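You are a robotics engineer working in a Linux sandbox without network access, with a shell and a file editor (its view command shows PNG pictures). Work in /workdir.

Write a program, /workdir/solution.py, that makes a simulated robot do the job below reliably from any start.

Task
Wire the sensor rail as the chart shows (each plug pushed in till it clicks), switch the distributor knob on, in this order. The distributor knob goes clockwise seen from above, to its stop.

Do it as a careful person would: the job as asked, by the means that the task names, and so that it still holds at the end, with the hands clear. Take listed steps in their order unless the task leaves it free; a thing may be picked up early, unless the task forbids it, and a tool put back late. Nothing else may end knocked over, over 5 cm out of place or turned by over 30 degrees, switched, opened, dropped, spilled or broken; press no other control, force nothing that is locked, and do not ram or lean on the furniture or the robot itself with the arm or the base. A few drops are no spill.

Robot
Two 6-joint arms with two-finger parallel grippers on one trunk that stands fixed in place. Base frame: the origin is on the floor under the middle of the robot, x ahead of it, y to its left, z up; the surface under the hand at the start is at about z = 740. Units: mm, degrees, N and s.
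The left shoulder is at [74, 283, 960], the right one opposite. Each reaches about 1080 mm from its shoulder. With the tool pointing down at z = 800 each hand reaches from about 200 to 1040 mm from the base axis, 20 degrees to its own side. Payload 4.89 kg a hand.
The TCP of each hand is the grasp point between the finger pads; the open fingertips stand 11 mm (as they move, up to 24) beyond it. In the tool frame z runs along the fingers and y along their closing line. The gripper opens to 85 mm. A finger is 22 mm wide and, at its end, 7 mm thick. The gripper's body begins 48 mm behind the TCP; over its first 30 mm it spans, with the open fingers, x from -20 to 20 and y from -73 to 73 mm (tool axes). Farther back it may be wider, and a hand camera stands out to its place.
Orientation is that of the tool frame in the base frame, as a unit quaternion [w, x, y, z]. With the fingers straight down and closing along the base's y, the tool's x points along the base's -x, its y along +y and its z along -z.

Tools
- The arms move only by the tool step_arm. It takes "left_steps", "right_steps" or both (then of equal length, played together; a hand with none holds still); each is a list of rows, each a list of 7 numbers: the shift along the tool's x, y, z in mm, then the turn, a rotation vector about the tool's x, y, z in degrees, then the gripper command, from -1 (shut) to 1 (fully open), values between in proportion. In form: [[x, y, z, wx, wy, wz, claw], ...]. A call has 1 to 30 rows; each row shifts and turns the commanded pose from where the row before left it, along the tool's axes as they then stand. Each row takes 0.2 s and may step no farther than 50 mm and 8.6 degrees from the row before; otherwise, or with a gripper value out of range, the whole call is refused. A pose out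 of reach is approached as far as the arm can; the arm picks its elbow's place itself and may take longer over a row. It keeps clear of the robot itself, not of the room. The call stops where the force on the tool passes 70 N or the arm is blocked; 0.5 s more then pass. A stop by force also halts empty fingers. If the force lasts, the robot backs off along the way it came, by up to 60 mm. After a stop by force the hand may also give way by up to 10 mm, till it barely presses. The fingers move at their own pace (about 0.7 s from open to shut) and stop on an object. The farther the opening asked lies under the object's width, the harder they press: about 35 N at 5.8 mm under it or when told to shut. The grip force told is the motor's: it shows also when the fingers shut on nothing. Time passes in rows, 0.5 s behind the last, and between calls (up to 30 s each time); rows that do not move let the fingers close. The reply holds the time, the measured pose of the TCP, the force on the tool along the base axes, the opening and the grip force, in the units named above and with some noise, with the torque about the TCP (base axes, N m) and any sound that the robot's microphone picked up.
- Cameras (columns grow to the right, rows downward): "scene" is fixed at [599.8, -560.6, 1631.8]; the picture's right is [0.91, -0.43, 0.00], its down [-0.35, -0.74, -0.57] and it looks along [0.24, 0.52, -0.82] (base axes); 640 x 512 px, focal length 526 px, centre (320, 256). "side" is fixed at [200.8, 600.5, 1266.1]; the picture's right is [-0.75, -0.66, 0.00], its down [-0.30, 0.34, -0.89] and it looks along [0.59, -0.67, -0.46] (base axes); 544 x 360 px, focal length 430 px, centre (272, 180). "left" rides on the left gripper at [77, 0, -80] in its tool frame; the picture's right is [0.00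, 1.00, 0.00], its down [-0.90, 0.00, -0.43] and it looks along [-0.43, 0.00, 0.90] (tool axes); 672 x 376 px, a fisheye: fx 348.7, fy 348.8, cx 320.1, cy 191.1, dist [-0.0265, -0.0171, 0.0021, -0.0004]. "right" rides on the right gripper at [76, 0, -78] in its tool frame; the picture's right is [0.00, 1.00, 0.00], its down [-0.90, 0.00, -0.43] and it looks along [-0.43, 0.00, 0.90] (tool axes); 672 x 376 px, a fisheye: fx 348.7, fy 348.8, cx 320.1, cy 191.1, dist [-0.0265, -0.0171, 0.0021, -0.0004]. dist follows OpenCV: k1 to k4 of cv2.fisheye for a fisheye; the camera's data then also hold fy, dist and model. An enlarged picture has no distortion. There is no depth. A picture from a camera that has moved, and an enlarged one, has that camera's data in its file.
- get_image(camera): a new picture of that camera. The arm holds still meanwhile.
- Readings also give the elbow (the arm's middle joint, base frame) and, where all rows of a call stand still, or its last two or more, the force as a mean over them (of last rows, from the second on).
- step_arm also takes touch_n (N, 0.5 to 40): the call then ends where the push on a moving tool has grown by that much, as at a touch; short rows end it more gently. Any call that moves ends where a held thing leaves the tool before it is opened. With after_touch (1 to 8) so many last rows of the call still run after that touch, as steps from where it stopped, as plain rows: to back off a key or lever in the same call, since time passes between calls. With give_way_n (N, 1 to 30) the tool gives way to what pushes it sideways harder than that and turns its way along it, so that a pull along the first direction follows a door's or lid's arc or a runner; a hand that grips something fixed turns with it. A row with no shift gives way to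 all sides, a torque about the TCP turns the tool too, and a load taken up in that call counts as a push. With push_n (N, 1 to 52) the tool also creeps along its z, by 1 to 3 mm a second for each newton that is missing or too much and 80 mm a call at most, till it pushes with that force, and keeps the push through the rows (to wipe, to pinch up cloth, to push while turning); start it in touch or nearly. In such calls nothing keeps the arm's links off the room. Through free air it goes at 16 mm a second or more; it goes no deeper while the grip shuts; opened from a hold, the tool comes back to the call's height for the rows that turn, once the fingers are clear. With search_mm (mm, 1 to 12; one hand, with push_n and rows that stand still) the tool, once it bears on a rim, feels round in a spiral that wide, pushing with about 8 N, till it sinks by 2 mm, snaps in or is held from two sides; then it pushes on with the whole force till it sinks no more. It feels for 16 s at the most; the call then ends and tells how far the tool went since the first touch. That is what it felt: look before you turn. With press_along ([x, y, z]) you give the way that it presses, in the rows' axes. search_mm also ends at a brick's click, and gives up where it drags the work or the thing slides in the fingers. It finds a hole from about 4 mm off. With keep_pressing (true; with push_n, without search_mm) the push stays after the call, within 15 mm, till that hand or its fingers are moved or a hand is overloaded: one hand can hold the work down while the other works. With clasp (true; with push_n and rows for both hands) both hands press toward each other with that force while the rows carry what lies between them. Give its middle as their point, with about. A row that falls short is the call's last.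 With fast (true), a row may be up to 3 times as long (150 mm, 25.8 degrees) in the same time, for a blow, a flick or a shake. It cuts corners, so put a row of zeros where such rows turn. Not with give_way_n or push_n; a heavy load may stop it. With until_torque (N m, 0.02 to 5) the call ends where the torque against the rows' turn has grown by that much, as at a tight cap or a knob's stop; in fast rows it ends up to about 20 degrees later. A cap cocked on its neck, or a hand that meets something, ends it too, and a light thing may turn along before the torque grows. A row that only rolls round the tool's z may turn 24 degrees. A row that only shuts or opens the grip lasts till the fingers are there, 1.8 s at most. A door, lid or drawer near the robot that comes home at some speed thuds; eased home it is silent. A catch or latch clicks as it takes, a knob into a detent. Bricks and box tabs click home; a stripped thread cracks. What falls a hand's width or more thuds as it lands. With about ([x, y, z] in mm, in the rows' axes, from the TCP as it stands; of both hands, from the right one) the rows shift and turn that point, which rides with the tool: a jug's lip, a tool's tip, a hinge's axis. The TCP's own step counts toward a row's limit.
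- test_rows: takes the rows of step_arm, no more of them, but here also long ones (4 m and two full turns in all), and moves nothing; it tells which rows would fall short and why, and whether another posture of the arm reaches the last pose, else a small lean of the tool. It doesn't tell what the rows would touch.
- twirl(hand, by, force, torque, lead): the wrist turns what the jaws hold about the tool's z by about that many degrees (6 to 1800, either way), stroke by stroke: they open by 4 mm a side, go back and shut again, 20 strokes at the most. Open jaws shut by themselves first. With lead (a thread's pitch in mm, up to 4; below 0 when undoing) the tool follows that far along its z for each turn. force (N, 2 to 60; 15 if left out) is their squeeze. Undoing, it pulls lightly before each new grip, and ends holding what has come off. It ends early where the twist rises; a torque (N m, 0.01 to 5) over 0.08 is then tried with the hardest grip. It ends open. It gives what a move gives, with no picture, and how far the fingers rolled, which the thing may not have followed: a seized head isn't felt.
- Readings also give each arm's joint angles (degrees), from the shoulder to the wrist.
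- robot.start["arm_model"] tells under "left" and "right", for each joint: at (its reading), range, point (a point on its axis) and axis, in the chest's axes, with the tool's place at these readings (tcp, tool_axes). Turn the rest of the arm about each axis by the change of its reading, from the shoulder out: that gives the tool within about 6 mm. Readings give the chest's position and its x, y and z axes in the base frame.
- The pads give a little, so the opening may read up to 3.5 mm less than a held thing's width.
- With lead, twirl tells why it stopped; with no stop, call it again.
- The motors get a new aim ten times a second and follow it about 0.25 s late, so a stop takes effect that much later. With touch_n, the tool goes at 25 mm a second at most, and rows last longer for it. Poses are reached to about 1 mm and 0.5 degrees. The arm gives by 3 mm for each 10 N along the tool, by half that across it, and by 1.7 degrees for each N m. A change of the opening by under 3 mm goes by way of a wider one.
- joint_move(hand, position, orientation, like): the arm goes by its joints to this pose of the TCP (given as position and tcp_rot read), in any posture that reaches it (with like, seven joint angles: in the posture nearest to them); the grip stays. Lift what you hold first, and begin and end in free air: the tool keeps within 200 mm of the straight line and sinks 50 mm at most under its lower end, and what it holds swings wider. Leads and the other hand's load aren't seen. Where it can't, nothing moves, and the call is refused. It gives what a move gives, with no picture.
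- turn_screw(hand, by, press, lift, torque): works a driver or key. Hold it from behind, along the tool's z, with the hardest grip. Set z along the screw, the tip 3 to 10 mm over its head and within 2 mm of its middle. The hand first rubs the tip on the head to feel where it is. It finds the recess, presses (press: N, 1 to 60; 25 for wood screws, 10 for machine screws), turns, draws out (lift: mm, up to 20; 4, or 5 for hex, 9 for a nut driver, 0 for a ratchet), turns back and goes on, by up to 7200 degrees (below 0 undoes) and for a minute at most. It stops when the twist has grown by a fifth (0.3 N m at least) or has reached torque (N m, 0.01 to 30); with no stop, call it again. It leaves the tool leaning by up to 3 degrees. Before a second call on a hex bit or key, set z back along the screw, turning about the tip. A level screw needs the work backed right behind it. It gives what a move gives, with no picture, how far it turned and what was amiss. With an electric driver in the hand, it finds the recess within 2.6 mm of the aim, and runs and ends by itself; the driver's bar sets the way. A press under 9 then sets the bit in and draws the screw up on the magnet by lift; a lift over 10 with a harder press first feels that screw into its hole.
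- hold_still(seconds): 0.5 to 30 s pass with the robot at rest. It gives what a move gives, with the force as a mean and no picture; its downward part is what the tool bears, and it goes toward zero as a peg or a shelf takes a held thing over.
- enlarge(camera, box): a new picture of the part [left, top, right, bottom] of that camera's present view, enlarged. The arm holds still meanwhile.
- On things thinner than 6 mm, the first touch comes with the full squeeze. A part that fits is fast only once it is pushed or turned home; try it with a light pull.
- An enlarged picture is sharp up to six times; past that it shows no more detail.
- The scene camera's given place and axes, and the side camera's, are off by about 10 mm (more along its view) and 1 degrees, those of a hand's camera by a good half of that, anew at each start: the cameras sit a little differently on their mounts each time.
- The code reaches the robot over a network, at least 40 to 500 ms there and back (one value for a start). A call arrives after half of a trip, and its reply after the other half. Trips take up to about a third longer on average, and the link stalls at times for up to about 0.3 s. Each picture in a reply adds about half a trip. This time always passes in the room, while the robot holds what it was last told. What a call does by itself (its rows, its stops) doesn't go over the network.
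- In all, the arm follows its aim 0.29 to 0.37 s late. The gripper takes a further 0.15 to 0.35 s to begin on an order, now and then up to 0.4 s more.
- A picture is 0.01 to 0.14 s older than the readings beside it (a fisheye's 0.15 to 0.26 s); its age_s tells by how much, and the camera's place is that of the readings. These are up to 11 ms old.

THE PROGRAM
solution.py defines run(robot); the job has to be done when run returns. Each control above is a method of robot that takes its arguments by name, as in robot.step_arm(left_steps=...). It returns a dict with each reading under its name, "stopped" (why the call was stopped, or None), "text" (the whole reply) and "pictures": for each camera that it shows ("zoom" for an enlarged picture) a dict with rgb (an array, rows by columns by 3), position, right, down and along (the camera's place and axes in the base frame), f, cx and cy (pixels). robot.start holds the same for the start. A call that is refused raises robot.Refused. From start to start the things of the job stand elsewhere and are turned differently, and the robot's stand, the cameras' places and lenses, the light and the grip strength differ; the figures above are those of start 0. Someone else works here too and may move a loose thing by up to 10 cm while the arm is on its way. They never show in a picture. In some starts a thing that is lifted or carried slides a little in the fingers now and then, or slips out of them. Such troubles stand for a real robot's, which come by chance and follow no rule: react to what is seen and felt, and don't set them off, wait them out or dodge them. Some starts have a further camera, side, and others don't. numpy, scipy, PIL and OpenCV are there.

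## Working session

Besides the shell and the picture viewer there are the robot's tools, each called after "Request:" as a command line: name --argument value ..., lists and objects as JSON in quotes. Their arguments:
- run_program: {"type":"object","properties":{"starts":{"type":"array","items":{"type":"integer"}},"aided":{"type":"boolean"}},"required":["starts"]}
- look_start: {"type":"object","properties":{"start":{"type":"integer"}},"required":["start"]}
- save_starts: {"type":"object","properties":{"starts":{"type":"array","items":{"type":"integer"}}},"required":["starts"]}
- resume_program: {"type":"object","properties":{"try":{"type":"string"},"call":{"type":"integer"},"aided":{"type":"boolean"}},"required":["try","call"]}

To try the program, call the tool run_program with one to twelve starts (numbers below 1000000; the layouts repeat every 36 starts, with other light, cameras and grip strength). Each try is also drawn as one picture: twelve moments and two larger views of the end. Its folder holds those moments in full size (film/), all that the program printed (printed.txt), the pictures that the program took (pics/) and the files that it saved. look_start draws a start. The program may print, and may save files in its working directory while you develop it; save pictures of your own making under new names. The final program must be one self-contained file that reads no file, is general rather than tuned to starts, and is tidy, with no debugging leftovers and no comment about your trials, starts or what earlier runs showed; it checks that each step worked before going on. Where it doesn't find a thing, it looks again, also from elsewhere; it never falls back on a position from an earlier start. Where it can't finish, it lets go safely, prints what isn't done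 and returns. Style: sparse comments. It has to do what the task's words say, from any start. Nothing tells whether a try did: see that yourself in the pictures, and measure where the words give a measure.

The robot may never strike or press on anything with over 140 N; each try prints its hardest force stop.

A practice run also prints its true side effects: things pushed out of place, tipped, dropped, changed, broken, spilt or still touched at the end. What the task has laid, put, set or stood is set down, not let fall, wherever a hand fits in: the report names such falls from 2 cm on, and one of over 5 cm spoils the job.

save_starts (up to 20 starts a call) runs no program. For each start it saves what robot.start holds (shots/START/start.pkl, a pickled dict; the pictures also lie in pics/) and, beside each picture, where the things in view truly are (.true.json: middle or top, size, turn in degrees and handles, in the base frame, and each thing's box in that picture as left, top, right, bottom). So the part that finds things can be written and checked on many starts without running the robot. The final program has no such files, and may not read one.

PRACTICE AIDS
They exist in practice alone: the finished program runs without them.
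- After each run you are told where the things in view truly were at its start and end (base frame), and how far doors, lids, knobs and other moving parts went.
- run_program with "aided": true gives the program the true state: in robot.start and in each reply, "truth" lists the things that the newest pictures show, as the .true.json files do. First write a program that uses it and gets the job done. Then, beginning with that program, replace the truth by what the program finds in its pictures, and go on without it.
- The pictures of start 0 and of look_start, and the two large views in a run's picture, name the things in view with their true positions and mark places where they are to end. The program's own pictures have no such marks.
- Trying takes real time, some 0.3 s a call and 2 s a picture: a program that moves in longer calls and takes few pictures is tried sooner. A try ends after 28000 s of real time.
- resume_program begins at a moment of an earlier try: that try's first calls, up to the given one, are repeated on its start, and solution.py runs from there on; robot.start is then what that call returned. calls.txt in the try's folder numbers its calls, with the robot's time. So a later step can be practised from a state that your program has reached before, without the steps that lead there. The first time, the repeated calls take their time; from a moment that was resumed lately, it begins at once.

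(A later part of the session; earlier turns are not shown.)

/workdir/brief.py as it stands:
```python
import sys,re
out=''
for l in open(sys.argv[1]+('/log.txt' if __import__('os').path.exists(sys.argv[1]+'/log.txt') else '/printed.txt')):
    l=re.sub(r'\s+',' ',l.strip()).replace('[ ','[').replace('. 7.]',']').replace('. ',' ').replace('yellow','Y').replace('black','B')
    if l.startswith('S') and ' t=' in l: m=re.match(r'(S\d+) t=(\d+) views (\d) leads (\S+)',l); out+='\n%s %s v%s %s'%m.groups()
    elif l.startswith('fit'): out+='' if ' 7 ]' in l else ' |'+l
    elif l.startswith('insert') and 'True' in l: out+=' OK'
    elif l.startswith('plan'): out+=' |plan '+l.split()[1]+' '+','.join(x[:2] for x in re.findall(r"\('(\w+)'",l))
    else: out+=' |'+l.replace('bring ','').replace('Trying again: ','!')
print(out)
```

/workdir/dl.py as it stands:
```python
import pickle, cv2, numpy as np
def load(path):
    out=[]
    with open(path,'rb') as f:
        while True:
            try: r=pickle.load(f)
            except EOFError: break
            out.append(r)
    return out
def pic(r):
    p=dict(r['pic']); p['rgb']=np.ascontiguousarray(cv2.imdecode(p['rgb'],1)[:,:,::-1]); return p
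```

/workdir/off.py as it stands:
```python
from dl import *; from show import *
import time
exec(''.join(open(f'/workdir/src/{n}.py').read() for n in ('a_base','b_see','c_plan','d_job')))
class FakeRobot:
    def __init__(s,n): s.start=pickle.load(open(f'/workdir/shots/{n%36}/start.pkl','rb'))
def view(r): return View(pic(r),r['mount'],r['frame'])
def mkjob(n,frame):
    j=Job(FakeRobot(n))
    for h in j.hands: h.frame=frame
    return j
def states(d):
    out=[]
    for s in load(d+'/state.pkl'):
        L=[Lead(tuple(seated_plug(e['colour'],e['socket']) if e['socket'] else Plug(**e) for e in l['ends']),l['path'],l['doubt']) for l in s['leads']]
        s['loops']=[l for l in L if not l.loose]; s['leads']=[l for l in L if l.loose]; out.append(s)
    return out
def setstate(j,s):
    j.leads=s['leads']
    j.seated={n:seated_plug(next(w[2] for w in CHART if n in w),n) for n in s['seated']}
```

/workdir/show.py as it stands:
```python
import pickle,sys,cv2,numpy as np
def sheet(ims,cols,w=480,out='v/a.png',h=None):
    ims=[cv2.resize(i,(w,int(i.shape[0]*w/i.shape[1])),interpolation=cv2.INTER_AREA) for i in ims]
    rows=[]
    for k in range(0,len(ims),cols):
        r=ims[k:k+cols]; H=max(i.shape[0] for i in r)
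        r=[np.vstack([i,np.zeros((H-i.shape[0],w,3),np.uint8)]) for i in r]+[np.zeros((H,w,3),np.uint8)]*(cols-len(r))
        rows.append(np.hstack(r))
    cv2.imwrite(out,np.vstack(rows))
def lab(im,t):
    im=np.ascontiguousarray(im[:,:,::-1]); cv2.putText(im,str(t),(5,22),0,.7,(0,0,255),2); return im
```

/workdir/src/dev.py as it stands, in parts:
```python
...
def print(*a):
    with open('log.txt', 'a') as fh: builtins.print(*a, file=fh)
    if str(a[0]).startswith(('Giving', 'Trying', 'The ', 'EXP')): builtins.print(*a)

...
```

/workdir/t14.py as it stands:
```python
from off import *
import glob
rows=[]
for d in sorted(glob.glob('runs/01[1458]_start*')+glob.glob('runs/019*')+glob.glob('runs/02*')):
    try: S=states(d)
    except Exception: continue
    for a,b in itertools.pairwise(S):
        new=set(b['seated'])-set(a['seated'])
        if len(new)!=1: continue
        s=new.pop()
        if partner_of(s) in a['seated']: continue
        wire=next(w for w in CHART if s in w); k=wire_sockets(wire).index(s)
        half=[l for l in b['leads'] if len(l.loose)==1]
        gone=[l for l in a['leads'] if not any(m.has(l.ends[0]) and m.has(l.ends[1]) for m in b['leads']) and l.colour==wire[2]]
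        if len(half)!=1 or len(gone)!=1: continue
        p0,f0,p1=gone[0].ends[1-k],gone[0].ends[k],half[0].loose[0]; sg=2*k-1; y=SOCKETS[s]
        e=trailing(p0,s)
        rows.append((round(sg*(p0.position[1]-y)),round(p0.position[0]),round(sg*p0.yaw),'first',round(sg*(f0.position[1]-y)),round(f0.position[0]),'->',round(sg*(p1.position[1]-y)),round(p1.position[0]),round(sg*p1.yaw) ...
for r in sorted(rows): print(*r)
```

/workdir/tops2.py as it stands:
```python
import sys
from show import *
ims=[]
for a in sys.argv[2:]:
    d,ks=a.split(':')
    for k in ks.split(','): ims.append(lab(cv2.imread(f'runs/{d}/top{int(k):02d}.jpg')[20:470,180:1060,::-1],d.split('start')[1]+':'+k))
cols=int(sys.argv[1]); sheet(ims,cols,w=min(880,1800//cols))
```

```bash
cd /workdir && python tops2.py 2 021_start21:17,18,19,24 && python t14.py
```

```text
53 -54 12 first -6 -38 -> 31 -28 -12 model 53 -32 11 0 018_start19
55 -53 12 first -5 -37 -> 27 -22 -12 model 55 -31 12 0 019_start19
61 -100 0 first -1 -104 -> 76 -40 12 model 86 -78 24 0 019_start29
64 -96 -12 first -1 -94 -> 53 -32 0 model 82 -74 22 2 014_start0
65 -34 -12 first 5 -48 -> 74 -24 0 model 65 -20 13 0 018_start4
68 -96 -12 first -30 -98 -> 78 -66 12 model 81 -74 22 1 015_start13
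68 -55 36 first 16 -21 -> 78 -46 12 model 68 -33 14 0 015_start1
69 -48 0 first 7 -54 -> 61 -34 0 model 69 -26 14 0 015_start13
70 -46 12 first 8 -36 -> 34 -19 -12 model 70 -24 14 0 011_start26
71 -92 0 first -15 -100 -> 82 -68 12 model 77 -70 20 3 019_start19
71 -30 0 first 9 -26 -> 73 -26 0 model 71 -20 14 0 020_start110
71 -28 0 first 7 -26 -> 69 -26 0 model 71 -20 14 2 011_start2
72 -52 12 first 10 -42 -> 45 -18 0 model 72 -30 15 2 020_start113
73 -96 0 first -7 -96 -> 82 -70 12 model 81 -74 22 1 019_start35
74 -52 12 first 12 -44 -> 72 -40 12 model 74 -30 15 1 021_start113
75 -56 -48 first 30 -96 -> 71 -35 0 model 75 -34 16 2 020_start111
75 -40 12 first 14 -30 -> 50 -20 0 model 75 -20 15 0 021_start111
75 -40 12 first 14 -30 -> 74 -32 0 model 75 -20 15 0 020_start111
77 -59 24 first 21 -33 -> 38 -19 -12 model 77 -37 17 0 020_start114
78 -96 0 first -8 -96 -> 100 -67 24 model 81 -74 22 0 014_start0
79 -102 0 first -16 -98 -> 101 -75 24 model 88 -80 25 3 015_start13
81 -60 0 first 23 -66 -> 82 -42 12 model 81 -38 17 3 021_start15
82 -116 12 first 20 -104 -> 91 -69 24 model 103 -94 31 0 021_start21
83 -96 0 first -11 -94 -> 87 -63 24 model 83 -74 22 1 018_start30
85 -103 -36 first 40 -116 -> 100 -61 24 model 89 -81 25 0 018_start16
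85 -98 0 first -21 -96 -> 105 -77 24 model 85 -76 23 2 021_start113
86 -152 -24 first 29 -170 -> 123 -99 36 model 143 -130 51 0 020_start120
86 -68 0 first 25 -62 -> 65 -38 0 model 86 -46 19 3 020_start114
86 -42 12 first 26 -26 -> 89 -36 12 model 86 -20 17 3 020_start119
86 -30 -12 first 24 -40 -> 87 -30 0 model 86 -20 17 3 021_start17
87 -138 12 first 31 -120 -> 266 -246 108 model 127 -116 43 1 014_start0
87 -98 24 first 29 -75 -> 263 -164 84 model 87 -76 24 2 019_start33
88 -81 36 first 36 -37 -> 81 -63 24 model 88 -59 21 4 019_start28
90 -134 -12 first 36 -132 -> 105 -69 24 model 123 -112 41 1 019_start28
91 -104 -24 first 37 -164 -> 109 -69 24 model 91 -82 26 2 015_start18
91 -102 -24 first 37 -164 -> 107 -69 24 model 91 -80 25 0 011_start18
91 -92 0 first 0 -100 -> 105 -75 24 model 91 -70 24 4 018_start24
91 -20 0 first 29 -22 -> 79 -22 0 model 91 -20 18 0 021_start15
92 -169 48 first 36 -119 -> 110 -110 48 model 162 -147 61 0 018_start18
94 -52 12 first 36 -32 -> 98 -44 12 model 94 -30 19 0 020_start119
96 -171 48 first 28 -101 -> 114 -125 48 model 164 -149 62 0 015_start18
96 -120 -12 first 40 -138 -> 178 -80 48 model 108 -98 33 0 011_start0
96 -100 0 first -7 -94 -> 119 -93 36 model 96 -78 26 3 018_start24
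98 -164 0 first 36 -168 -> 150 -142 60 model 156 -142 58 0 021_start17
100 -51 24 first 43 -23 -> 98 -49 24 model 100 -29 20 2 018_start30
102 -73 24 first 48 -43 -> 93 -52 12 model 102 -51 23 1 019_start33
102 -51 12 first 42 -33 -> 59 -23 0 model 102 -29 21 2 015_start13
102 -34 0 first 41 -34 -> 101 -26 12 model 102 -20 20 3 019_start35
105 -172 -24 first 33 -182 -> 136 -112 48 model 165 -150 63 0 019_start35
106 -92 0 first 27 -98 -> 104 -67 24 model 106 -70 27 3 020_start116
111 -24 0 first 49 -24 -> 108 -21 12 model 111 -20 21 3 018_start19
114 -47 24 first 59 -19 -> 116 -45 24 model 114 -25 22 1 019_start23
116 -114 -84 first 110 -141 -> 108 -9 -60 model 116 -92 34 3 011_start26
116 -94 0 first 27 -98 -> 126 -79 24 model 116 -72 30 0 019_start33
117 -104 24 first 35 -73 -> 116 -87 36 model 117 -82 32 0 020_start116
118 -110 24 first 72 -106 -> 117 -91 36 model 118 -88 33 2 019_start29
119 -40 -12 first 62 -62 -> 104 -34 12 model 119 -20 23 2 019_start16
123 -120 -24 first 67 -146 -> 99 -71 24 model 123 -98 37 2 019_start23
132 -55 24 first 74 -31 -> 132 -51 24 model 132 -33 26 2 020_start118
134 -126 0 first 43 -128 -> 152 -116 48 model 134 -104 41 3 021_start21
134 -126 0 first 45 -126 -> 127 -99 36 model 134 -104 41 2 020_start122
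134 -24 0 first 72 -24 -> 95 -21 12 model 134 -20 25 2 019_start19
135 -84 12 first 73 -72 -> 126 -63 24 model 135 -62 32 0 020_start117
138 -124 24 first 84 -112 -> 87 -22 12 model 138 -102 41 3 021_start22
139 -100 12 first 23 -92 -> 143 -97 36 model 139 -78 35 3 020_start117
140 -147 -36 first 88 -180 -> 150 -108 48 model 140 -125 49 0 018_start24
142 -124 0 first 43 -126 -> 142 -114 48 model 142 -102 42 2 020_start120
143 -180 -12 first 81 -190 -> 254 -191 96 model 173 -158 67 0 019_start20
145 -108 -12 first 83 -122 -> 44 -23 -12 model 145 -86 38 1 020_start120
145 -92 0 first 55 -98 -> 138 -85 36 model 145 -70 35 0 020_start122
146 -66 0 first 84 -72 -> 128 -47 24 model 146 -44 30 4 020_start117
154 -155 36 first 100 -123 -> 133 -110 48 model 154 -133 54 1 020_start110
154 -155 36 first 100 -123 -> 147 -136 60 model 154 -133 54 0 011_start2
154 -112 -48 first 101 -153 -> 140 -61 24 model 154 -90 41 1 019_start29
157 -100 12 first 43 -96 -> 157 -97 36 model 157 -78 39 0 014_start18
159 -17 -36 first 92 -139 -> 170 -10 -48 model 159 -20 29 3 011_start2
161 -126 0 first 78 -126 -> 161 -122 48 model 161 -104 46 3 018_start30
162 -98 0 first 59 -96 -> 203 -109 36 model 162 -76 39 4 018_start4
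164 -211 48 first 86 -180 -> 137 -190 108 model 208 -189 83 5 011_start0
164 -100 0 first 74 -104 -> 214 -128 60 model 164 -78 40 4 020_start110
167 -104 12 first 82 -86 -> 153 -89 36 model 167 -82 41 0 019_start23
169 -134 0 first 77 -122 -> 159 -120 48 model 169 -112 50 4 021_start21
171 -76 12 first 110 -64 -> 167 -67 36 model 171 -54 36 3 015_start7
172 -148 0 first 78 -142 -> 182 -127 48 model 171 -126 55 4 015_start1
174 -92 0 first 77 -100 -> 180 -86 24 model 173 -70 40 3 020_start118
179 -134 -12 first 72 -128 -> 226 -154 60 model 176 -112 51 3 021_start111
179 -119 36 first 131 -73 -> 204 -82 48 model 176 -97 47 2 011_start0
179 -68 12 first 120 -60 -> 171 -55 36 model 176 -46 36 0 020_start118
180 -102 0 first 57 -100 -> 224 -118 48 model 177 -80 43 4 018_start19
181 -66 -12 first 121 -78 -> 169 -63 36 model 177 -44 36 1 015_start7
183 -134 -12 first 123 -150 -> 135 -93 36 model 178 -112 51 3 020_start120
184 -110 0 first 77 -88 -> 216 -124 48 model 179 -88 45 3 020_start111
186 -144 0 first 82 -146 -> 136 -96 24 model 181 -122 55 3 014_start0
186 -102 0 first 103 -90 -> 204 -110 48 model 181 -80 43 4 019_start23
187 -174 24 first 91 -136 -> 174 -150 60 model 182 -152 66 4 019_start16
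194 -126 0 first 106 -126 -> 186 -118 48 model 186 -104 50 1 019_start16
195 -124 -12 first 135 -136 -> 176 -108 48 model 187 -102 50 0 018_start30
197 -124 -12 first 126 -128 -> 192 -116 48 model 188 -102 50 2 018_start24
198 -126 0 first 98 -128 -> 196 -120 60 model 189 -104 50 2 021_start15
201 -78 12 first 142 -60 -> 186 -68 48 model 191 -56 40 0 021_start22
202 -128 0 first 147 -126 -> 210 -112 48 model 191 -106 51 2 018_start19
204 -124 0 first 122 -124 -> 218 -124 60 model 193 -102 50 2 020_start114
204 -57 -24 first 146 -80 -> 152 -39 24 model 193 -35 36 0 019_start16
205 -26 -12 first 145 -56 -> 181 -25 36 model 193 -20 34 3 018_start18
205 -24 -12 first 147 -56 -> 183 -25 36 model 193 -20 34 3 015_start18
206 -114 60 first 144 -40 -> 200 -108 60 model 194 -92 48 2 021_start111
207 -24 -12 first 147 -56 -> 198 -23 24 model 194 -20 34 2 011_start18
211 -166 12 first 139 -166 -> 161 -120 48 model 197 -144 64 4 020_start114
212 -190 12 first 146 -176 -> 111 -327 84 model 198 -168 74 4 020_start111
212 -190 12 first 152 -178 -> 216 -186 84 model 198 -168 74 4 021_start111
214 -124 0 first 143 -126 -> 224 -128 60 model 199 -102 51 2 020_start119
218 -124 0 first 120 -130 -> 216 -120 60 model 202 -102 52 3 020_start110
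223 -180 -12 first 145 -176 -> 223 -161 72 model 205 -158 70 1 021_start15
223 -76 0 first 169 -80 -> 123 -19 12 model 206 -54 42 4 019_start35
224 -178 12 first 123 -186 -> 190 -142 60 model 206 -156 70 5 018_start4
226 -126 0 first 114 -128 -> 220 -120 60 model 207 -104 53 2 019_start20
231 -136 -60 first 222 -98 -> 212 -83 36 model 211 -114 56 5 021_start113
233 -47 -36 first 181 -73 -> 154 -23 24 model 212 -25 37 2 021_start21
236 -186 36 first 174 -153 -> 198 -114 60 model 214 -164 74 5 018_start19
238 -154 -12 first 153 -98 -> 220 -142 60 model 216 -132 62 4 021_start15
242 -158 -12 first 175 -170 -> 224 -138 60 model 218 -136 64 2 019_start28
244 -130 0 first 60 -169 -> 282 -163 72 model 219 -108 56 4 019_start33
244 -110 -24 first 154 -114 -> 167 -125 36 model 219 -88 51 0 019_start28
245 -104 -12 first 138 -98 -> 265 -108 48 model 220 -82 49 4 019_start19
246 -170 -12 first 186 -186 -> 244 -161 72 model 221 -148 68 5 020_start117
247 -148 24 first 178 -88 -> 247 -148 24 model 221 -126 61 4 020_start116
249 -140 0 first 177 -126 -> 244 -129 72 model 222 -118 59 5 020_start111
254 -96 12 first 195 -86 -> 231 -76 48 model 226 -74 48 5 020_start110
255 -104 -12 first 196 -112 -> 219 -74 48 model 226 -82 50 1 020_start118
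256 -186 36 first 204 -153 -> 228 -132 60 model 227 -164 75 5 019_start19
256 -94 12 first 195 -86 -> 233 -74 48 model 228 -72 48 5 011_start2
258 -96 -12 first 184 -96 -> 269 -97 60 model 229 -74 49 3 019_start29
258 -70 0 first 204 -88 -> 229 -58 48 model 228 -48 43 2 015_start1
261 -160 24 first 206 -132 -> 220 -104 60 model 231 -138 66 4 011_start26
261 -118 0 first 185 -82 -> 225 -84 48 model 231 -96 54 1 021_start111
264 -100 -24 first 204 -118 -> 255 -161 72 model 232 -78 50 1 020_start114
264 -57 -24 first 206 -79 -> 217 -39 36 model 232 -35 42 1 018_start16
265 -138 -24 first 216 -124 -> 241 -104 48 model 233 -116 60 5 019_start29
266 -120 12 first 195 -84 -> 258 -116 60 model 233 -98 55 1 020_start111
268 -124 0 first 176 -128 -> 220 -104 48 model 234 -102 56 1 019_start20
268 -120 -24 first 210 -142 -> 223 -103 36 model 234 -98 55 1 018_start4
269 -132 12 first 158 -122 -> 276 -150 84 model 234 -110 58 3 019_start28
269 -126 0 first 185 -126 -> 236 -112 60 model 234 -104 56 5 019_start20
270 -135 36 first 218 -101 -> 254 -124 60 model 235 -113 59 4 020_start119
270 -40 -12 first 211 -58 -> 285 -24 48 model 235 -20 40 2 011_start26
271 -150 -24 first 215 -178 -> 286 -193 96 model 235 -128 63 4 020_start120
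271 -94 0 first 176 -98 -> 269 -99 60 model 236 -72 49 5 014_start0
271 -50 -12 first 209 -56 -> 224 -34 48 model 236 -28 41 0 021_start113
272 -90 12 first 213 -78 -> 242 -71 60 model 236 -68 48 2 021_start17
274 -124 -24 first 224 -148 -> 246 -110 48 model 237 -102 56 1 019_start19
274 -108 -12 first 214 -118 -> 251 -96 60 model 237 -86 52 5 021_start15
275 -52 12 first 213 -54 -> 236 -60 48 model 238 -30 41 0 020_start113
276 -150 0 first 214 -148 -> 267 -137 72 model 238 -128 63 2 020_start110
276 -150 0 first 214 -148 -> 284 -157 72 model 238 -128 63 1 011_start2
276 -104 -12 first 214 -114 -> 255 -97 60 model 238 -82 52 4 019_start20
277 -121 48 first 235 -80 -> 258 -123 72 model 239 -99 56 1 020_start122
277 -92 0 first 190 -100 -> 244 -69 60 model 239 -70 49 5 015_start1
278 -122 0 first 180 -128 -> 256 -116 60 model 239 -100 56 1 020_start119
278 -118 -12 first 221 -124 -> 246 -102 60 model 239 -96 55 2 020_start116
279 -128 0 first 199 -120 -> 247 -112 60 model 239 -106 57 4 020_start122
279 -68 0 first 218 -74 -> 225 -66 48 model 240 -46 44 1 020_start113
280 -74 -12 first 218 -82 -> 259 -24 48 model 240 -52 46 3 019_start23
281 -132 0 first 191 -132 -> 248 -119 72 model 240 -110 59 5 018_start24
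281 -128 0 first 181 -130 -> 231 -104 48 model 240 -106 58 5 021_start111
281 -121 -36 first 223 -147 -> 228 -102 48 model 241 -99 56 1 018_start19
281 -94 0 first 220 -94 -> 236 -79 60 model 241 -72 50 2 020_start117
281 -54 0 first 219 -48 -> 239 -40 48 model 241 -32 42 3 019_start33
282 -144 0 first 200 -144 -> 259 -131 72 model 241 -122 62 4 015_start13
282 -126 0 first 196 -126 -> 264 -124 60 model 241 -104 57 1 021_start17
282 -84 -12 first 188 -120 -> 239 -74 48 model 241 -62 48 5 020_start114
282 -35 -36 first 232 -73 -> 216 -19 36 model 241 -20 40 1 011_start0
283 -128 12 first 221 -118 -> 244 -110 48 model 242 -106 58 1 020_start117
283 -80 12 first 223 -62 -> 260 -76 48 model 242 -58 47 1 020_start116
284 -146 -12 first 223 -146 -> 266 -112 60 model 242 -124 63 5 015_start7
285 -140 0 first 207 -146 -> 262 -135 72 model 242 -118 61 2 015_start7
285 -128 0 first 183 -128 -> 261 -116 60 model 242 -106 58 5 019_start28
285 -128 12 first 223 -122 -> 260 -108 48 model 243 -106 58 1 011_start26
285 -124 12 first 159 -82 -> 263 -120 60 model 243 -102 57 3 018_start4
285 -98 12 first 168 -96 -> 239 -72 48 model 242 -76 51 3 019_start20
286 -142 12 first 233 -116 -> 264 -133 72 model 243 -120 62 1 015_start1
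286 -112 12 first 235 -96 -> 258 -119 72 model 243 -90 54 1 021_start22
288 -126 -12 first 216 -124 -> 266 -120 60 model 244 -104 57 5 019_start23
288 -88 -12 first 226 -98 -> 242 -122 60 model 244 -66 49 5 020_start118
292 -166 24 first 246 -158 -> 241 -158 60 model 246 -144 69 4 011_start0
292 -126 0 first 228 -126 -> 152 -21 24 model 246 -104 58 1 018_start24
293 -130 0 first 189 -128 -> 274 -121 72 model 246 -108 59 5 019_start33
295 -160 12 first 238 -140 -> 264 -134 60 model 248 -138 67 1 021_start21
296 -62 12 first 236 -49 -> 233 -60 48 model 248 -40 44 4 018_start30
297 -98 0 first 203 -96 -> 101 -28 12 model 248 -76 51 5 021_start21
297 -96 0 first 200 -96 -> 274 -105 72 model 248 -74 51 5 020_start116
298 -96 -12 first 214 -114 -> 260 -98 60 model 249 -74 51 1 015_start18
299 -132 0 first 201 -124 -> 269 -120 60 model 249 -110 60 5 020_start120
299 -130 0 first 218 -124 -> 274 -118 60 model 250 -108 59 4 020_start118
302 -86 -12 first 201 -108 -> 260 -91 60 model 251 -64 49 1 018_start18
303 -134 0 first 197 -126 -> 288 -141 72 model 251 -112 60 5 020_start122
303 -128 0 first 206 -128 -> 237 -88 48 model 252 -106 59 3 019_start16
303 -100 0 first 219 -98 -> 278 -96 60 model 252 -78 52 4 014_start0
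306 -126 -12 first 260 -100 -> 266 -125 72 model 253 -104 58 5 019_start35
307 -128 0 first 216 -126 -> 276 -116 60 model 254 -106 59 2 021_start22
308 -80 -12 first 234 -116 -> 263 -89 60 model 254 -58 48 5 019_start16
313 -128 0 first 214 -126 -> 278 -127 72 model 257 -106 59 2 019_start35
315 -132 0 first 210 -122 -> 286 -125 72 model 258 -110 60 5 018_start30
315 -28 0 first 253 -26 -> 239 -52 48 model 257 -42 46 4 021_start22
328 -48 12 first 266 -42 -> 245 -66 48 model 262 -54 48 3 021_start113
338 -90 -12 first 277 -98 -> 245 -74 48 model 263 -68 51 4 018_start18
340 -86 -12 first 262 -110 -> 249 -77 60 model 264 -64 51 5 020_start119
341 -160 24 first 286 -132 -> 282 -143 72 model 264 -138 69 4 019_start29
343 -90 0 first 282 -96 -> 236 -102 60 model 264 -68 51 4 015_start18
347 -189 48 first 309 -155 -> 273 -156 84 model 265 -167 78 4 021_start113
351 -122 -24 first 293 -146 -> 280 -109 72 model 266 -100 59 4 015_start7
371 -21 -24 first 309 -88 -> 296 -98 60 model 270 -92 57 4 011_start2
406 -204 36 first 198 -197 -> 272 -192 84 model 276 -182 83 5 015_start13
455 -110 12 first 350 -88 -> 284 -143 72 model 285 -100 60 5 018_start18
524 -5 -24 first 461 -89 -> 294 -161 96 model 285 -100 60 5 011_start26
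```

View /workdir/v/a.png

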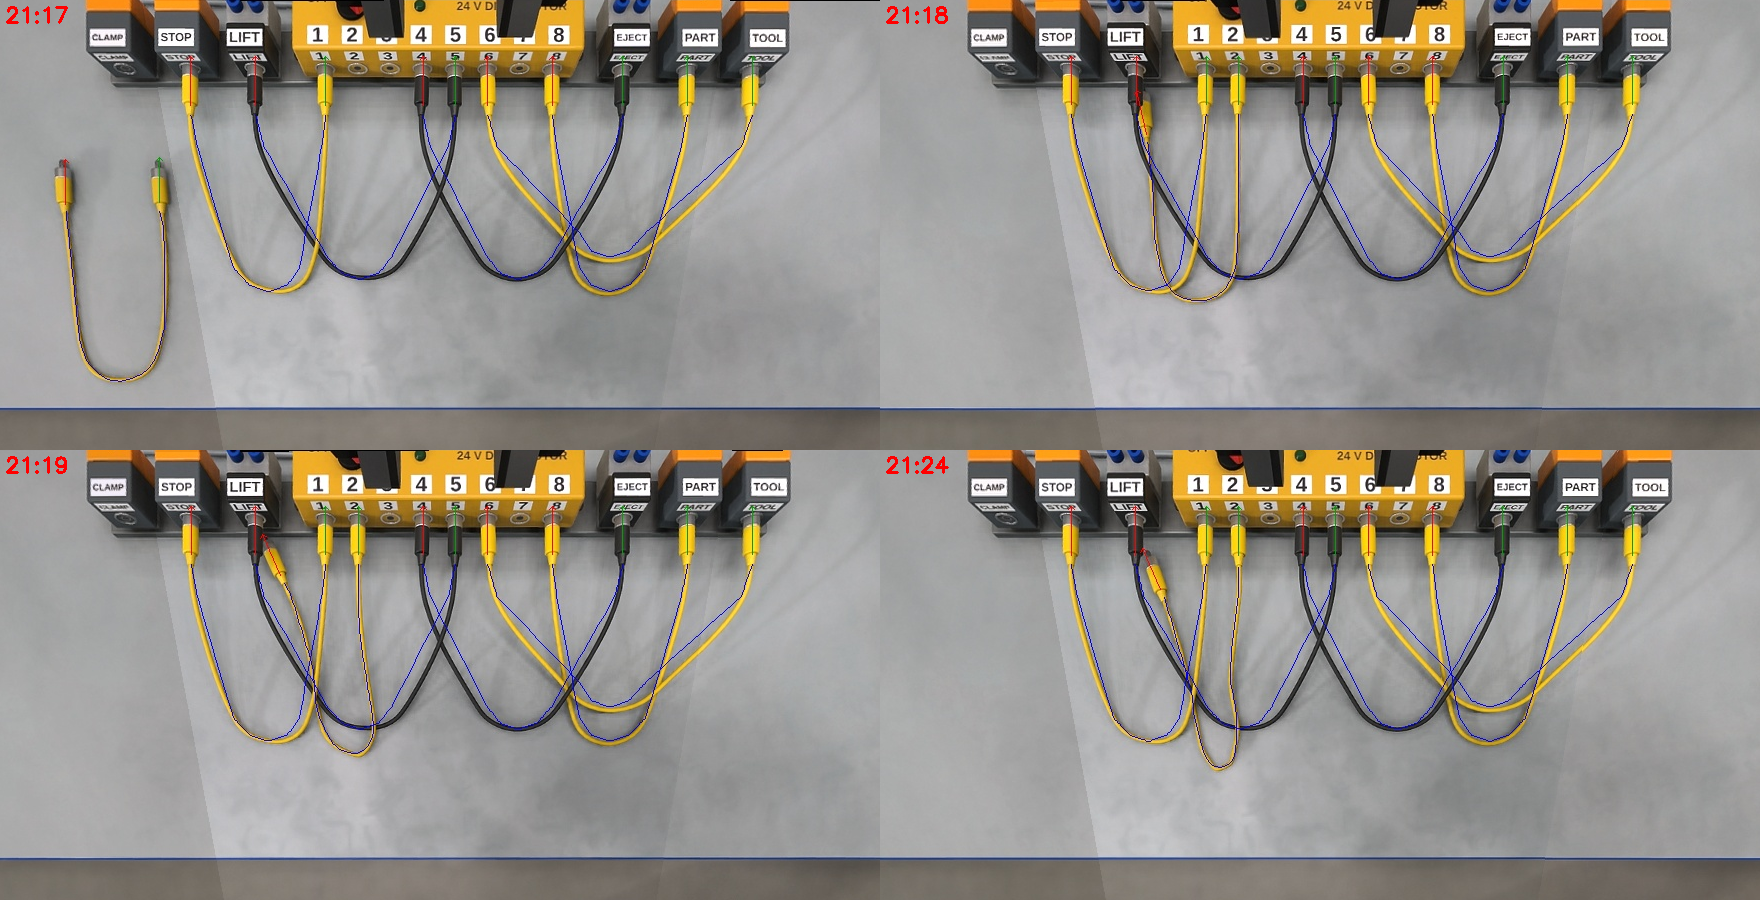

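```bash
cd /workdir && cat mkresume.py; cat src/x_resume.py; python brief.py runs/021_start17 | cut -c1-200 | sed -n 10,40p; python - <<'E'
from off import *
import glob, collections
C=collections.Counter(); D=collections.Counter()
for d in sorted(glob.glob('runs/01[89]*')+glob.glob('runs/02*')):
    S=states(d); n=0
    for a,b in itertools.pairwise(S):
        n+=1
        if len(b['seated'])>len(a['seated']):
            (C if len(a['seated'])%2 else D)[n]+=1
            if n>3: print(d,a['n'],n,len(a['seated']))
            n=0
print(sorted(C.items()),sorted(D.items()))
E
```

```text
# usage: mkresume.py runs/NNN_startS n  -> src/x_resume.py, prints the call number just before survey n
from off import *
import sys,re,base64,zlib
d,n=sys.argv[1],int(sys.argv[2]); S=states(d); L=load(d+'/log.pkl'); s=int(d.split('start')[1])
st=pickle.load(open(f'shots/{s%36}/start.pkl','rb'))
rec={side:[r for r in L if r['side']==side][-1] for side in ('left','right')}
hands={}
for side in rec:
    h=Hand(FakeRobot(s),side); r=[r for r in L if r['side']==side and r['tag']=='find_rail' or r['side']==side and r['tag']=='calibrate'][0]
    hands[side]=dict(mount=rec[side]['mount'],frame=rec[side]['frame'])
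small={k:v for k,v in st.items() if k not in('pictures','truth')}
small['pictures']={k:dict(st['pictures'][k],rgb=np.zeros_like(st['pictures'][k]['rgb'])) for k in ('left','right')}
blob=base64.b64encode(zlib.compress(pickle.dumps((small,hands,S[n]['seated'])))).decode()
open('src/x_resume.py','w').write('''
import base64, zlib
_START, _HANDS, _SEATED = pickle.loads(zlib.decompress(base64.b64decode("%s")))
_init = Job.__init__
def _resumed_init(self, robot):
    robot.start = _START; _init(self, robot)
    now = robot.hold_still(seconds=0.5)
    for h in self.hands:
        h._read(now); h.aim = h.measured; h.mount, h.frame = _HANDS[h.side]['mount'], _HANDS[h.side]['frame']
    self.seated = {n: seated_plug(next(w[2] for w in CHART if n in w), n) for n in _SEATED}
Job.__init__ = _resumed_init; Job.prepare = lambda self: None
'''%blob)
t=S[n]['clock']; print(t,[l[:80] for l in open(d+'/calls.txt') if re.search(r'\b%d\.\d'%int(t),l)][:3])

import base64, zlib
_START, _HANDS, _SEATED = pickle.loads(zlib.decompress(base64.b64decode("eJzt1ntwXNV9AGA9sY1dhxJo7YbpKC+qNLJGko0teZLuGmei2IoNdl1gMK6Q5ZVWVNYKaTe2/ACTwQ+1SzqOr9sATepOM2k909fgTOpQ2lXJNCQDJATSdlqmE4qTPsAJpi0zpTB17957V15Zsl2mfzR/fN9oVvfe8/id8zvn3N0DDccffVdNZH/QXJw3ns+NjmZ2BBuLDfnM7nxwxx/U1dT0D+f6f2V1U1tr29XDmYF872hufCg/lBtZ3bT1puVtrZ0tTe2rulpXhf/au8JK2+Ja+f7R3rFcPqwUPmtpij7ak6ukSvkvN9afCessS4q6WpqWtbWuSirsGhsaD3vKjd1byMQdtSc9hZXaOpJaudHMyNDI4OqmzptaO+JHg2ND4TzGKt23tbbHz+/JDY3km/pGBocz42GH7R2tK1qalk+PrzP+jB50xSPuaF2ehMkMb8/tCht1drSubGla0baqPNj25WHQm7ZdPTY0mJ2ZmZUd5ZQs61jRVa7e3t7WUZ53XG92bsoTu5CduFZVetpaO8pFneWPVZXy2dlZHrXvmNHLzOzEz2alpy0puCg/K1rby+npSNLTFU2p66byxOP0hBUqcarSEw5j2Yowcx1RftpbO7dd3Z/NjOebqvKTTDzsv2tlW7mXuEbf7ijw1vbKIre1rYin0xK1iW6nE9Vy0ebati0oNkbbNeiuSRR/YsamDbYFzd3pA78xUNadHvhUcvHZz0W1M8VF1bs3ql3p6cJF6txFTzJJlMqSRe1KlVqps8+UPdtd+qco2kCm+JOz9nfUJPXgnn/s/qPr9l4IVQriJ5WBJcsZdKd/6ZNRp8VrZ+/4oDv11YfLHkkCVa9rnIHmZEjp+RdPLr1l+mIqubjtQHLRHPeaKVYdibi/LV9KEjlxX3Jx/EtJahbPPBxx/QeORz11T+WWR7rTRzsrqZxxSGYuQerW7Ruef/3k23MtweKZxyZO6DfjEXen/rVyMb0G184+RnGbL5ze9OrBnz3dnQouWo3psc1ehXfPcbKqNuG1s89XnIdrBpJ0LUjGd2Edbm9Jluj2N+OiC+twTWUOC6sOX7IQx+J8Tk18LUns8d+MLsIEzTyFF2U22THd6c/URHHDRb5wJst1o9xU0l5avfLlV29Yu+xCbqLiytPZy3P5k5TJFBf0je3s3ZnbkRkOyt9FDeUdFl3V9eWTPXsqmdH85jee/PW7PlSVq1/87+vKaxVOv3RXubB6z/5+VDlTbBwLE5+pzGQqk04qJBfRCKdur+z5uy437uhpejr6jgNVPdxaCXzvNVVP546Weany9KVKGhpHy3ukMsr0xkqMPem5hvAL08FeiHPzjoq3LE2WfOJQsgv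3xBdx8b6vJ0/zm5J6+x+Mt0ZUvPe6ZH8OvT9ZlxnFBz6XxJ5+x+76WFycKTb07R6a3lOzd0XlzRnvqaf73p3e+MWT3anXbv7aN3/09FtX2lMziq/QulQpLs1ZPN1out7csVM/c9G+D+d41fjw0I745EzGMsX68KUWXCI7w19PzvSCfC433Ft96i58k/wvT10pGc/MUVaeXshvphCeivIbpHzQsi3xGyl56aUXlF+Cm85Wv5F+/qOjv/u3V4cX/xkfwKo3UvLNkG398T5f2VUXn6ypuU/WukXx7p66N/lme0fFW/4u+Xqb+HJySPZUn43koHRP7fqPpHh3bZy/+OD9e/IOH12QHLwZxQ8ke2cqV/mGuPcv4+JMNn3JQ5WqPlSlx7ILvnt8yYfDHf7KqcETby54R4fqCq1TleLSnMXTT6e7uULsC9s1u67qNGV7LpGNvqm4enbDrPOTTn4+zBxv+pI/Kq40oEKhOH90qD9fGAtP68yvrfnT37PFnxop7BydaO3tz41lWncWhvNDfWNjfRNBcVHvWKY/NzKeHyv054Nj4a/XqGZQnDeyI65yLOipORisrd0eHA42B809tT31B4Ps3mLjjvzEaKbcpG6gM5g8EpfWF2s/EmzcuHH9+VD00VOTD7ZPrl0Sjffufeno/+hA/P9vjqWDsLjyDsjuye4vR8veXx3rcNj6+uL6VxpW9KXiaZ9LPfX46YeuOvfxUtS6YUdu18hlGh85eOcLT5w5m1q29oZXX155Z2nd5w/c+OShF1Nx6L7hXPhD6tKtK7X/6757nsgfu6OU9BaHrh0If4IVno5OS7Guf3d4l49PSng3Ed4NnknKBsp3hfhHbzji8CffHDEb4phNk2vu/sFz73u09L2XFh47+emjpcr04xmsjmM3xr9VivMGhsazmYlMuHh9g5ne8fDH97OPLVt8W8PSYv3Y4PbZYTbsrt1woq6n/nCQfbBYV2ivXr19c63ezTVHF9YAAAAAAAAAAAAAAAAAAAAAAAAAAAAAAAAAAAAAAAAAAAAAAAAAAAAAAAAAAAAAAAAAAAAAAAAAAAAAAAAAAAAAAAAAAAAAAAAAAAAAAAAAAAAAAAAAAAAAAAAAAAAAAAAAAAAAAAAAAAAAAAAAAAAAAAAAAAAAAAAAAAAAAAAAAAAAAAAAAAAAAAAAAAAAAAAAAAAAAAAAAAAAAAAAAAAAAAAAAAAAAAAAAAAAAAAAAAAAAAAAAAAAAAAAAAAAAAAAAAAAAAAAAAAAAAAAAAAAAAAAAAAAAAAAAAAAAAAAAAAAAAAAAAAAAAAAAAAAAAAAAAAAAAAAAAAAAAAAAAAAAAAAAAAAAAAAAAAAAAAAAAAAAAAAAAAAAAAAAAAAAAAAAAAAAAAAAAAAAAAAAAAAAAAAAAAAAAAAAAAAAAAAAAAAAAAAAAAAAAAAAAAAAAAAAAAAAAAAAAAAAAAAAAAAAAAAAAAAAAAAAAAAAAAAAAAAAAAAAAAAAAAAAAAAAAAAAAAAAAAAAAAAAAAAAAAAAAAAAAAAAAAAAAAAAAAAAAAAAAAAAAAAAAAAAAAAAAAAAAAAAAAAAAAAAAAAAAAAAAAAAAAAAAAAAAAAAAAAAAAAAAAAAAAAAAAAAAAAAAAAAAAAAAAAAAAAAAAAAAAAAAAAAAAAAAAAAAAAAAAAAAAAAAAAAAAAAAAAAAAAAAAAAAAAAAAAAAAAAAAAAAAAAAAAAAAAAAAAAAAAAAAAAAAAAAAAAAAAAAAAAAAAAAAAAAAAAAAAAAAAAAAAAAAAAAAAAAAAAAAAAAAAAAAAAAAAAAAAAAAAAAAAAAAAAAAAAAAAAAAAAAAAAAAAAAAAAAAAAAAAAAAAAAAAAAAAAAAAAAAAAAAAAAAAAAAAAAAAAAAAAAAAAAAAAAAAAAAAAAAAAAAAAAAAAAAAAAAAAAAAAAAAAAAAAAAAAAAAAAAAAAAAAAAAAAAAAAAAAEC140/VxhdBPtheKDaODQ1m88H+oLk4fzQ3PpQfyo0E2T3Z/T01B4Ps/YeDzUFzT21PfXhzeHLtkuVl/felox7SualHHg7t/Wy63Fmlr0u3vr64/pWGFX2peADnUm+ffP35DdvTpah1w47crsuFPnLwzheeOHM21TvvW0s3/f3W0rrPH7jxyUMvpuLQfcO5kcHLtK7Ufurx0w9dde62UtJbFDr7O93pwtPR1Ip1/buD7nS+tjyvR8K7ifBu8ExSNlC+KzxT9mw43qHxuSbbEEdsmlxz9w+ee9+jpe+9tPDYyU8fLVUmv2ztDa++vHJ1POnGnbkdmeGgOG9gaDybmcgE4UwGM73jQXfq23/xqW98ueuO7B/PCrFhd+2GE3U99YeD7Fcmb645uvD/ZycBAAAAAAAAAAAAAAAAAAAAAAAAAAA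AAAAAAAAAAAAAAAAAAAAAAAAAAAAAAAAAAAAAAAAAAAAAAAAAAAAAAAAAAAAAAAAAAAAAAAAAAAAAAAAAAAAAAAAAAAAAAAAAAAAAAAAAAAAAAAAAAAAAAAAAAAAAAAAAAAAAAAAAAAAAAAAAAAAAAAAAAAAAAAAAAAAAAAAAAAAAAAAAAAAAAAAAAAAAAAAAAAAAAAAAAAAAAAAAAAAAAAAAAAAAAAAAAAAAAAAAAAAAAAAAAAAAAAAAAAAAAAAAAAAAAAAAAAAAAAAAAAAAAAAAAAAAAAAAAAAAAAAAAAAAAAAAAAAAAAAAAAAAAAAAAAAAAAAAAAAAAAAAAAAAAAAAAAAAAAAAAAAAAAAAAAAAAAAAAAAAAAAAAAAAAAAAAAAAAAAAAAAAAAAAAAAAAAAAAAAAAAAAAAAAAAAAAAAAAAAAAAAAAAAAAAAAAAAAAAAAAAAAAAAAAAAAAAAAAAAAAAAAAAAAAAAAAAAAAAAAAAAAAAAAAAAAAAAAAAAAAAAAAAAAAAAAAAAAAAAAAAAAAAAAAAAAAAAAAAAAAAAAAAAAAAAAAAAAAAAAAAAAAAAAAAAAAAAAAAAAAAAAAAAAAAAAAAAAAAAAAAAAAAAAAAAAAAAAAAAAAAAAAAAAAAAAAAAAAAAAAAAAAAAAAAAAAAAAAAAAAAAAAAAAAAAAAAAAAAAAAAAAAAAAAAAAAAAAAAAAAAAAAAAAAAAAAAAAAAAAAAAAAAAAAAAAAAAAAAAAAAAAAAAAAAAAAAAAAAAAAAAAAAAAAAAAAAAAAAAAAAAAAAAAAAAAAAAAAAAAAAAAAAAAAAAAAAAAAAAAAAAAAAAAAAAAAAAAAAAAAAAAAAAAAAAAAAAAAAAAAAAAAAAAAAAAAAAAAAAAAAAAAAAAAAAAAAAAAAAAAAAAAAAAAAAAAAAAAAAAAAAAAAAAAAAAAAAAAPBj63iuLr4I8sH2QqGwP2jOlj+KjTtzhZF8kN2T3d9TczDI3n842Bw099T2XBXePFisG+gMJo/Ez+qzRzZu3Lj+fCj66KkJ+5pc27b7T9d/9/tPNE59eOvx2jW/9XbpOw8UNq16fX76odcW1423PZNq/eCf/8lHrv9i6UM3pq5f+sY/pMpDKDYOjPXtzMwRt76n/lCQfWNy7Sd+edE9nW+ffy1Vdzr7ax94T2+qMpfkvlQpTx4fuOh/4lwUb444B6MoS/6l9QML9n30V9P7Dhz5RP22dVMnTp34ztTSw+lyq0NBIftn5VT96P+Sn9/+4VvH/6rl5dS833v+261n3kq9d9U33vPPz904tWjvovd//+EXU4+d+tbhj/3wVKrvXR/86yU/93g83jcvkZl7FtfW1ITJOfnVsfvPh5M/u2DrZ376Dz8+nZzkvlQpv1Ryzkdeu3RykkBLip3B3vNhfpZ+4d+u/cqudVOZUteaec3T+SlsCzfRVbfesnlLU2dQbLh1zeYt4b8tt9zyySBzOGj9H7FxtJE=")))
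_init = Job.__init__
def _resumed_init(self, robot):
    robot.start = _START; _init(self, robot)
    now = robot.hold_still(seconds=0.5)
    for h in self.hands:
        h._read(now); h.aim = h.measured; h.mount, h.frame = _HANDS[h.side]['mount'], _HANDS[h.side]['frame']
    self.seated = {n: seated_plug(next(w[2] for w in CHART if n in w), n) for n in _SEATED}
Job.__init__ = _resumed_init; Job.prepare = lambda self: None
S8 515 v1 3/3 |plan 3.3 ST,LI,CL |plug Y [-40 206] 12 -> STOP OK
S9 568 v1 3/3 |plug Y [-30 143] 0 -> PORT 1 |EXP drop plug [-58 135 99.] |!the lead slipped out of the fingers.
S10 611 v1 3/3 |plug Y [-30 122] -12 -> PORT 1 OK
S11 657 v1 2/2 |plan 3.23 LI,CL |relay B [-128 -340.] at 0 -> [-287 118.] |EXP drop across [-101 -200 311.] |!the lead slipped out of the fingers.
S12 710 v1 2/2 |plan 3.12 LI,CL |!the lead cannot be lifted.
S13 724 v1 2/2 |plan 12.3 LI,CL |plug B [-123 -228] -96 -> PORT 5 |!a cable lies in the fingers' way.
S14 743 v1 2/2 |plan 12.85 LI,CL |plug B [-98 -258] -132 -> LIFT |!a cable lies in the fingers' way.
S15 764 v1 2/2 |plan 21.3 LI,CL |plug B [-123 -228] -96 -> PORT 5 |!the plug cannot be grasped.
S16 776 v1 2/2 |plan 3.12 LI,CL |relay B [-73 -168.] at -8 -> [-287 98.] |!the cable is not where it was.
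S17 795 v1 2/2 |plan 3.14 LI,CL |relay B [-73 -168.] at -68 -> [-317 118.] |!the cable is not where it was.
S18 813 v1 2/2 |plan 3.15 LI,CL |relay B [-73 -168.] at 8 -> [-317 -22.] |!the fingers met something on their way down.
S19 838 v1 2/2 |plan 3.65 LI,CL |relay B [-73 -168.] at -24 -> [-317 98.] |!the cable is not where it was.
S20 883 v4 2/2 |plan 4.03 LI,CL |relay B [-73 -168.] at 24 -> [-317 38.] |!the fingers met something on their way down.
S21 936 v4 2/2 |plan 4.59 LI,CL |relay B [-72 -168.] at -40 -> [-317 -2.] |!the cable is not where it was.
S22 981 v4 2/2 |plan 4.96 LI,CL |relay B [-72 -168.] at 40 -> [-317 78.] |!the fingers met something on their way down.
S23 1034 v4 2/2 |plan 5.33 LI,CL |relay B [-72 -168.] at 68 -> [-317 18.] |!the cable is not where it was.
S24 1080 v4 2/2 |plan 5.69 LI,CL |relay B [-73 -169.] at -84 -> [-287 18.] |!the cable is not where it was.
S25 1134 v4 2/2 |plan 6.04 LI,CL |relay B [-73 -169.] at 52 -> [-287 -2.] |!the fingers closed to 6.9 mm. |Giving up: the wiring could not be finished Not done: the lead from CLAMP to PORT 2, the lead
runs/018_start18 10 6 4
runs/018_start19 13 5 7
runs/018_start19 20 7 8
runs/018_start4 17 7 8
runs/019_start20 6 7 0
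runs/019_start23 17 9 7
runs/020_start111 18 4 9
runs/020_start120 10 8 3
runs/021_start113 18 4 10
runs/021_start21 43 26 10
[(1, 144), (2, 13), (3, 4), (4, 1), (5, 1), (8, 1), (9, 1)] [(1, 78), (2, 69), (3, 18), (4, 1), (6, 1), (7, 3), (26, 1)]
```

```bash
cd /workdir && python tops2.py 2 021_start17:12,16 021_start22:8,12 ; python brief.py runs/019_start23 | cut -c1-170 | sed -n 10,21p;  python brief.py runs/020_start120 | cut -c1-170 | sed -n 4,13p; python brief.py runs/021_start22 | cut -c1-170 | sed -n 6,20p
```

```text
S8 453 v1 3/3 |plan 5.27 ST,EJ,TO |plug Y [-82 323] -12 -> PORT 1 |insert PORT 1 [10.1 0.3 -1.2] heard: snap
S9 509 v1 3/3 |!neither the plug nor its cable can be grasped.
S10 519 v1 3/3 |!neither the plug nor its cable can be grasped.
S11 529 v1 3/3 |!neither the plug nor its cable can be grasped.
S12 539 v1 3/3 |!neither the plug nor its cable can be grasped.
S13 549 v1 3/3 |drag Y [-24 364] 48 at 92 -> [-236 332] 100 |!a cable lies in the fingers' way.
S14 565 v1 3/3 |drag Y [-24 364] 48 at 164 -> [-123 317] 65 |!a cable lies in the fingers' way.
S15 580 v1 3/3 |drag Y [-26 362] 48 at 148 -> [-268 324] 110 |!a cable lies in the fingers' way.
S16 596 v1 3/3 |drag Y [-26 362] 48 at 60 -> [-170 332] 80
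S17 636 v1 3/3 |plug Y [-163 331] 72 -> STOP |insert STOP [9.7 -0 -0.2] heard: snap
S18 684 v1 2/2 |plan 4.4 EJ,TO |relay B [-155 -385.] at 0 -> [-287 -122.]
S19 738 v1 2/2 |plan 4.01 EJ,TO |plug B [-90 -88] 0 -> PORT 4 |insert PORT 4 [10.2 0.2 -0.2] heard: snap
S2 160 v1 5/5 |plan 4.84 LI,EJ,TO,CL,PA |plug B [-122 87] 12 -> LIFT |fit [-122.1 85.3 5.1] 13 1 0.62 OK
S3 210 v1 5/5 |drag B [-23 126] 12 |cable B [-103 150.] at 32 -> [] |!a cable lies in the fingers' way.
S4 224 v1 5/5 |drag B [-23 126] 12 |!neither the plug nor its cable can be grasped.
S5 238 v1 5/5 |drag B [-23 126] 12 |cable B [-103 150.] at 40 -> [] |!a cable lies in the fingers' way.
S6 255 v1 5/5 |drag B [-23 126] 12 |cable B [-103 150.] at 24 -> [] |!a cable lies in the fingers' way.
S7 273 v1 5/5 |drag B [-23 126] 12 |cable B [-103 149.] at 72 -> [] |!a cable lies in the fingers' way.
S8 291 v1 5/5 |drag B [-23 126] 12 |cable B [-103 150.] at 56 -> [] |!a cable lies in the fingers' way.
S9 309 v1 5/5 |drag B [-23 126] 12 |cable B [-103 150.] at 120 -> [] |down [-47 26] -35
S10 352 v1 5/5 |plug B [-51 23] -36 -> PORT 5 OK
S11 399 v1 4/4 |plan 4.66 EJ,TO,CL,PA |relay Y [-156 -115.] at -4 -> [-317 -462.]
S4 307 v4 5/5 |plan 15.55 EJ,TO,ST,CL,LI |plug B [-96 65] 12 -> EJECT OK
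S5 385 v4 5/5 |plug B [-119 88] 72 -> PORT 4 |EXP drop plug [-77 29 99.] |!the lead slipped out of the fingers.
S6 442 v4 5/5 |plug B [-62 35] 48 -> PORT 4 OK
S7 508 v4 4/4 |plan 15.23 TO,ST,CL,LI |relay Y [-209 -443.] at 0 -> [-317 -302.]
S8 587 v4 4/4 |plan 14.22 TO,ST,CL,LI |plug Y [-126 -261] 0 -> PORT 6 OK
S9 663 v4 4/4 |plug Y [-116 -321] -60 -> TOOL OK
S10 731 v4 3/3 |plan 13.68 ST,CL,LI |plug Y [-112 189] 24 -> PORT 1 OK
S11 798 v4 3/3 |plug Y [-22 192] 12 -> STOP |EXP drop plug [-52 215 100.] |!the lead slipped out of the fingers.
S12 853 v4 3/3 |plug Y [-27 221] 24 -> STOP OK
S13 918 v4 2/2 |plan 13.44 CL,LI |plug Y [-26 328] 0 -> PORT 2 OK
S14 996 v4 2/2 |plug Y [-52 314] 48 -> CLAMP OK
S15 1060 v4 1/1 |plan 12.7 LI |plug B [506 408] 1 -> LIFT |!the plug cannot be grasped.
S16 1093 v4 1/1 |plan 12.7 LI |plug B [508 409] 1 -> LIFT |!the plug cannot be grasped.
S17 1127 v4 1/1 |plan 12.71 LI |plug B [510 409] 1 -> LIFT |!the plug cannot be grasped.
S18 1162 v4 1/1 |plan 12.76 LI |plug B [535 464] -1 -> LIFT |!the plug cannot be grasped.
```

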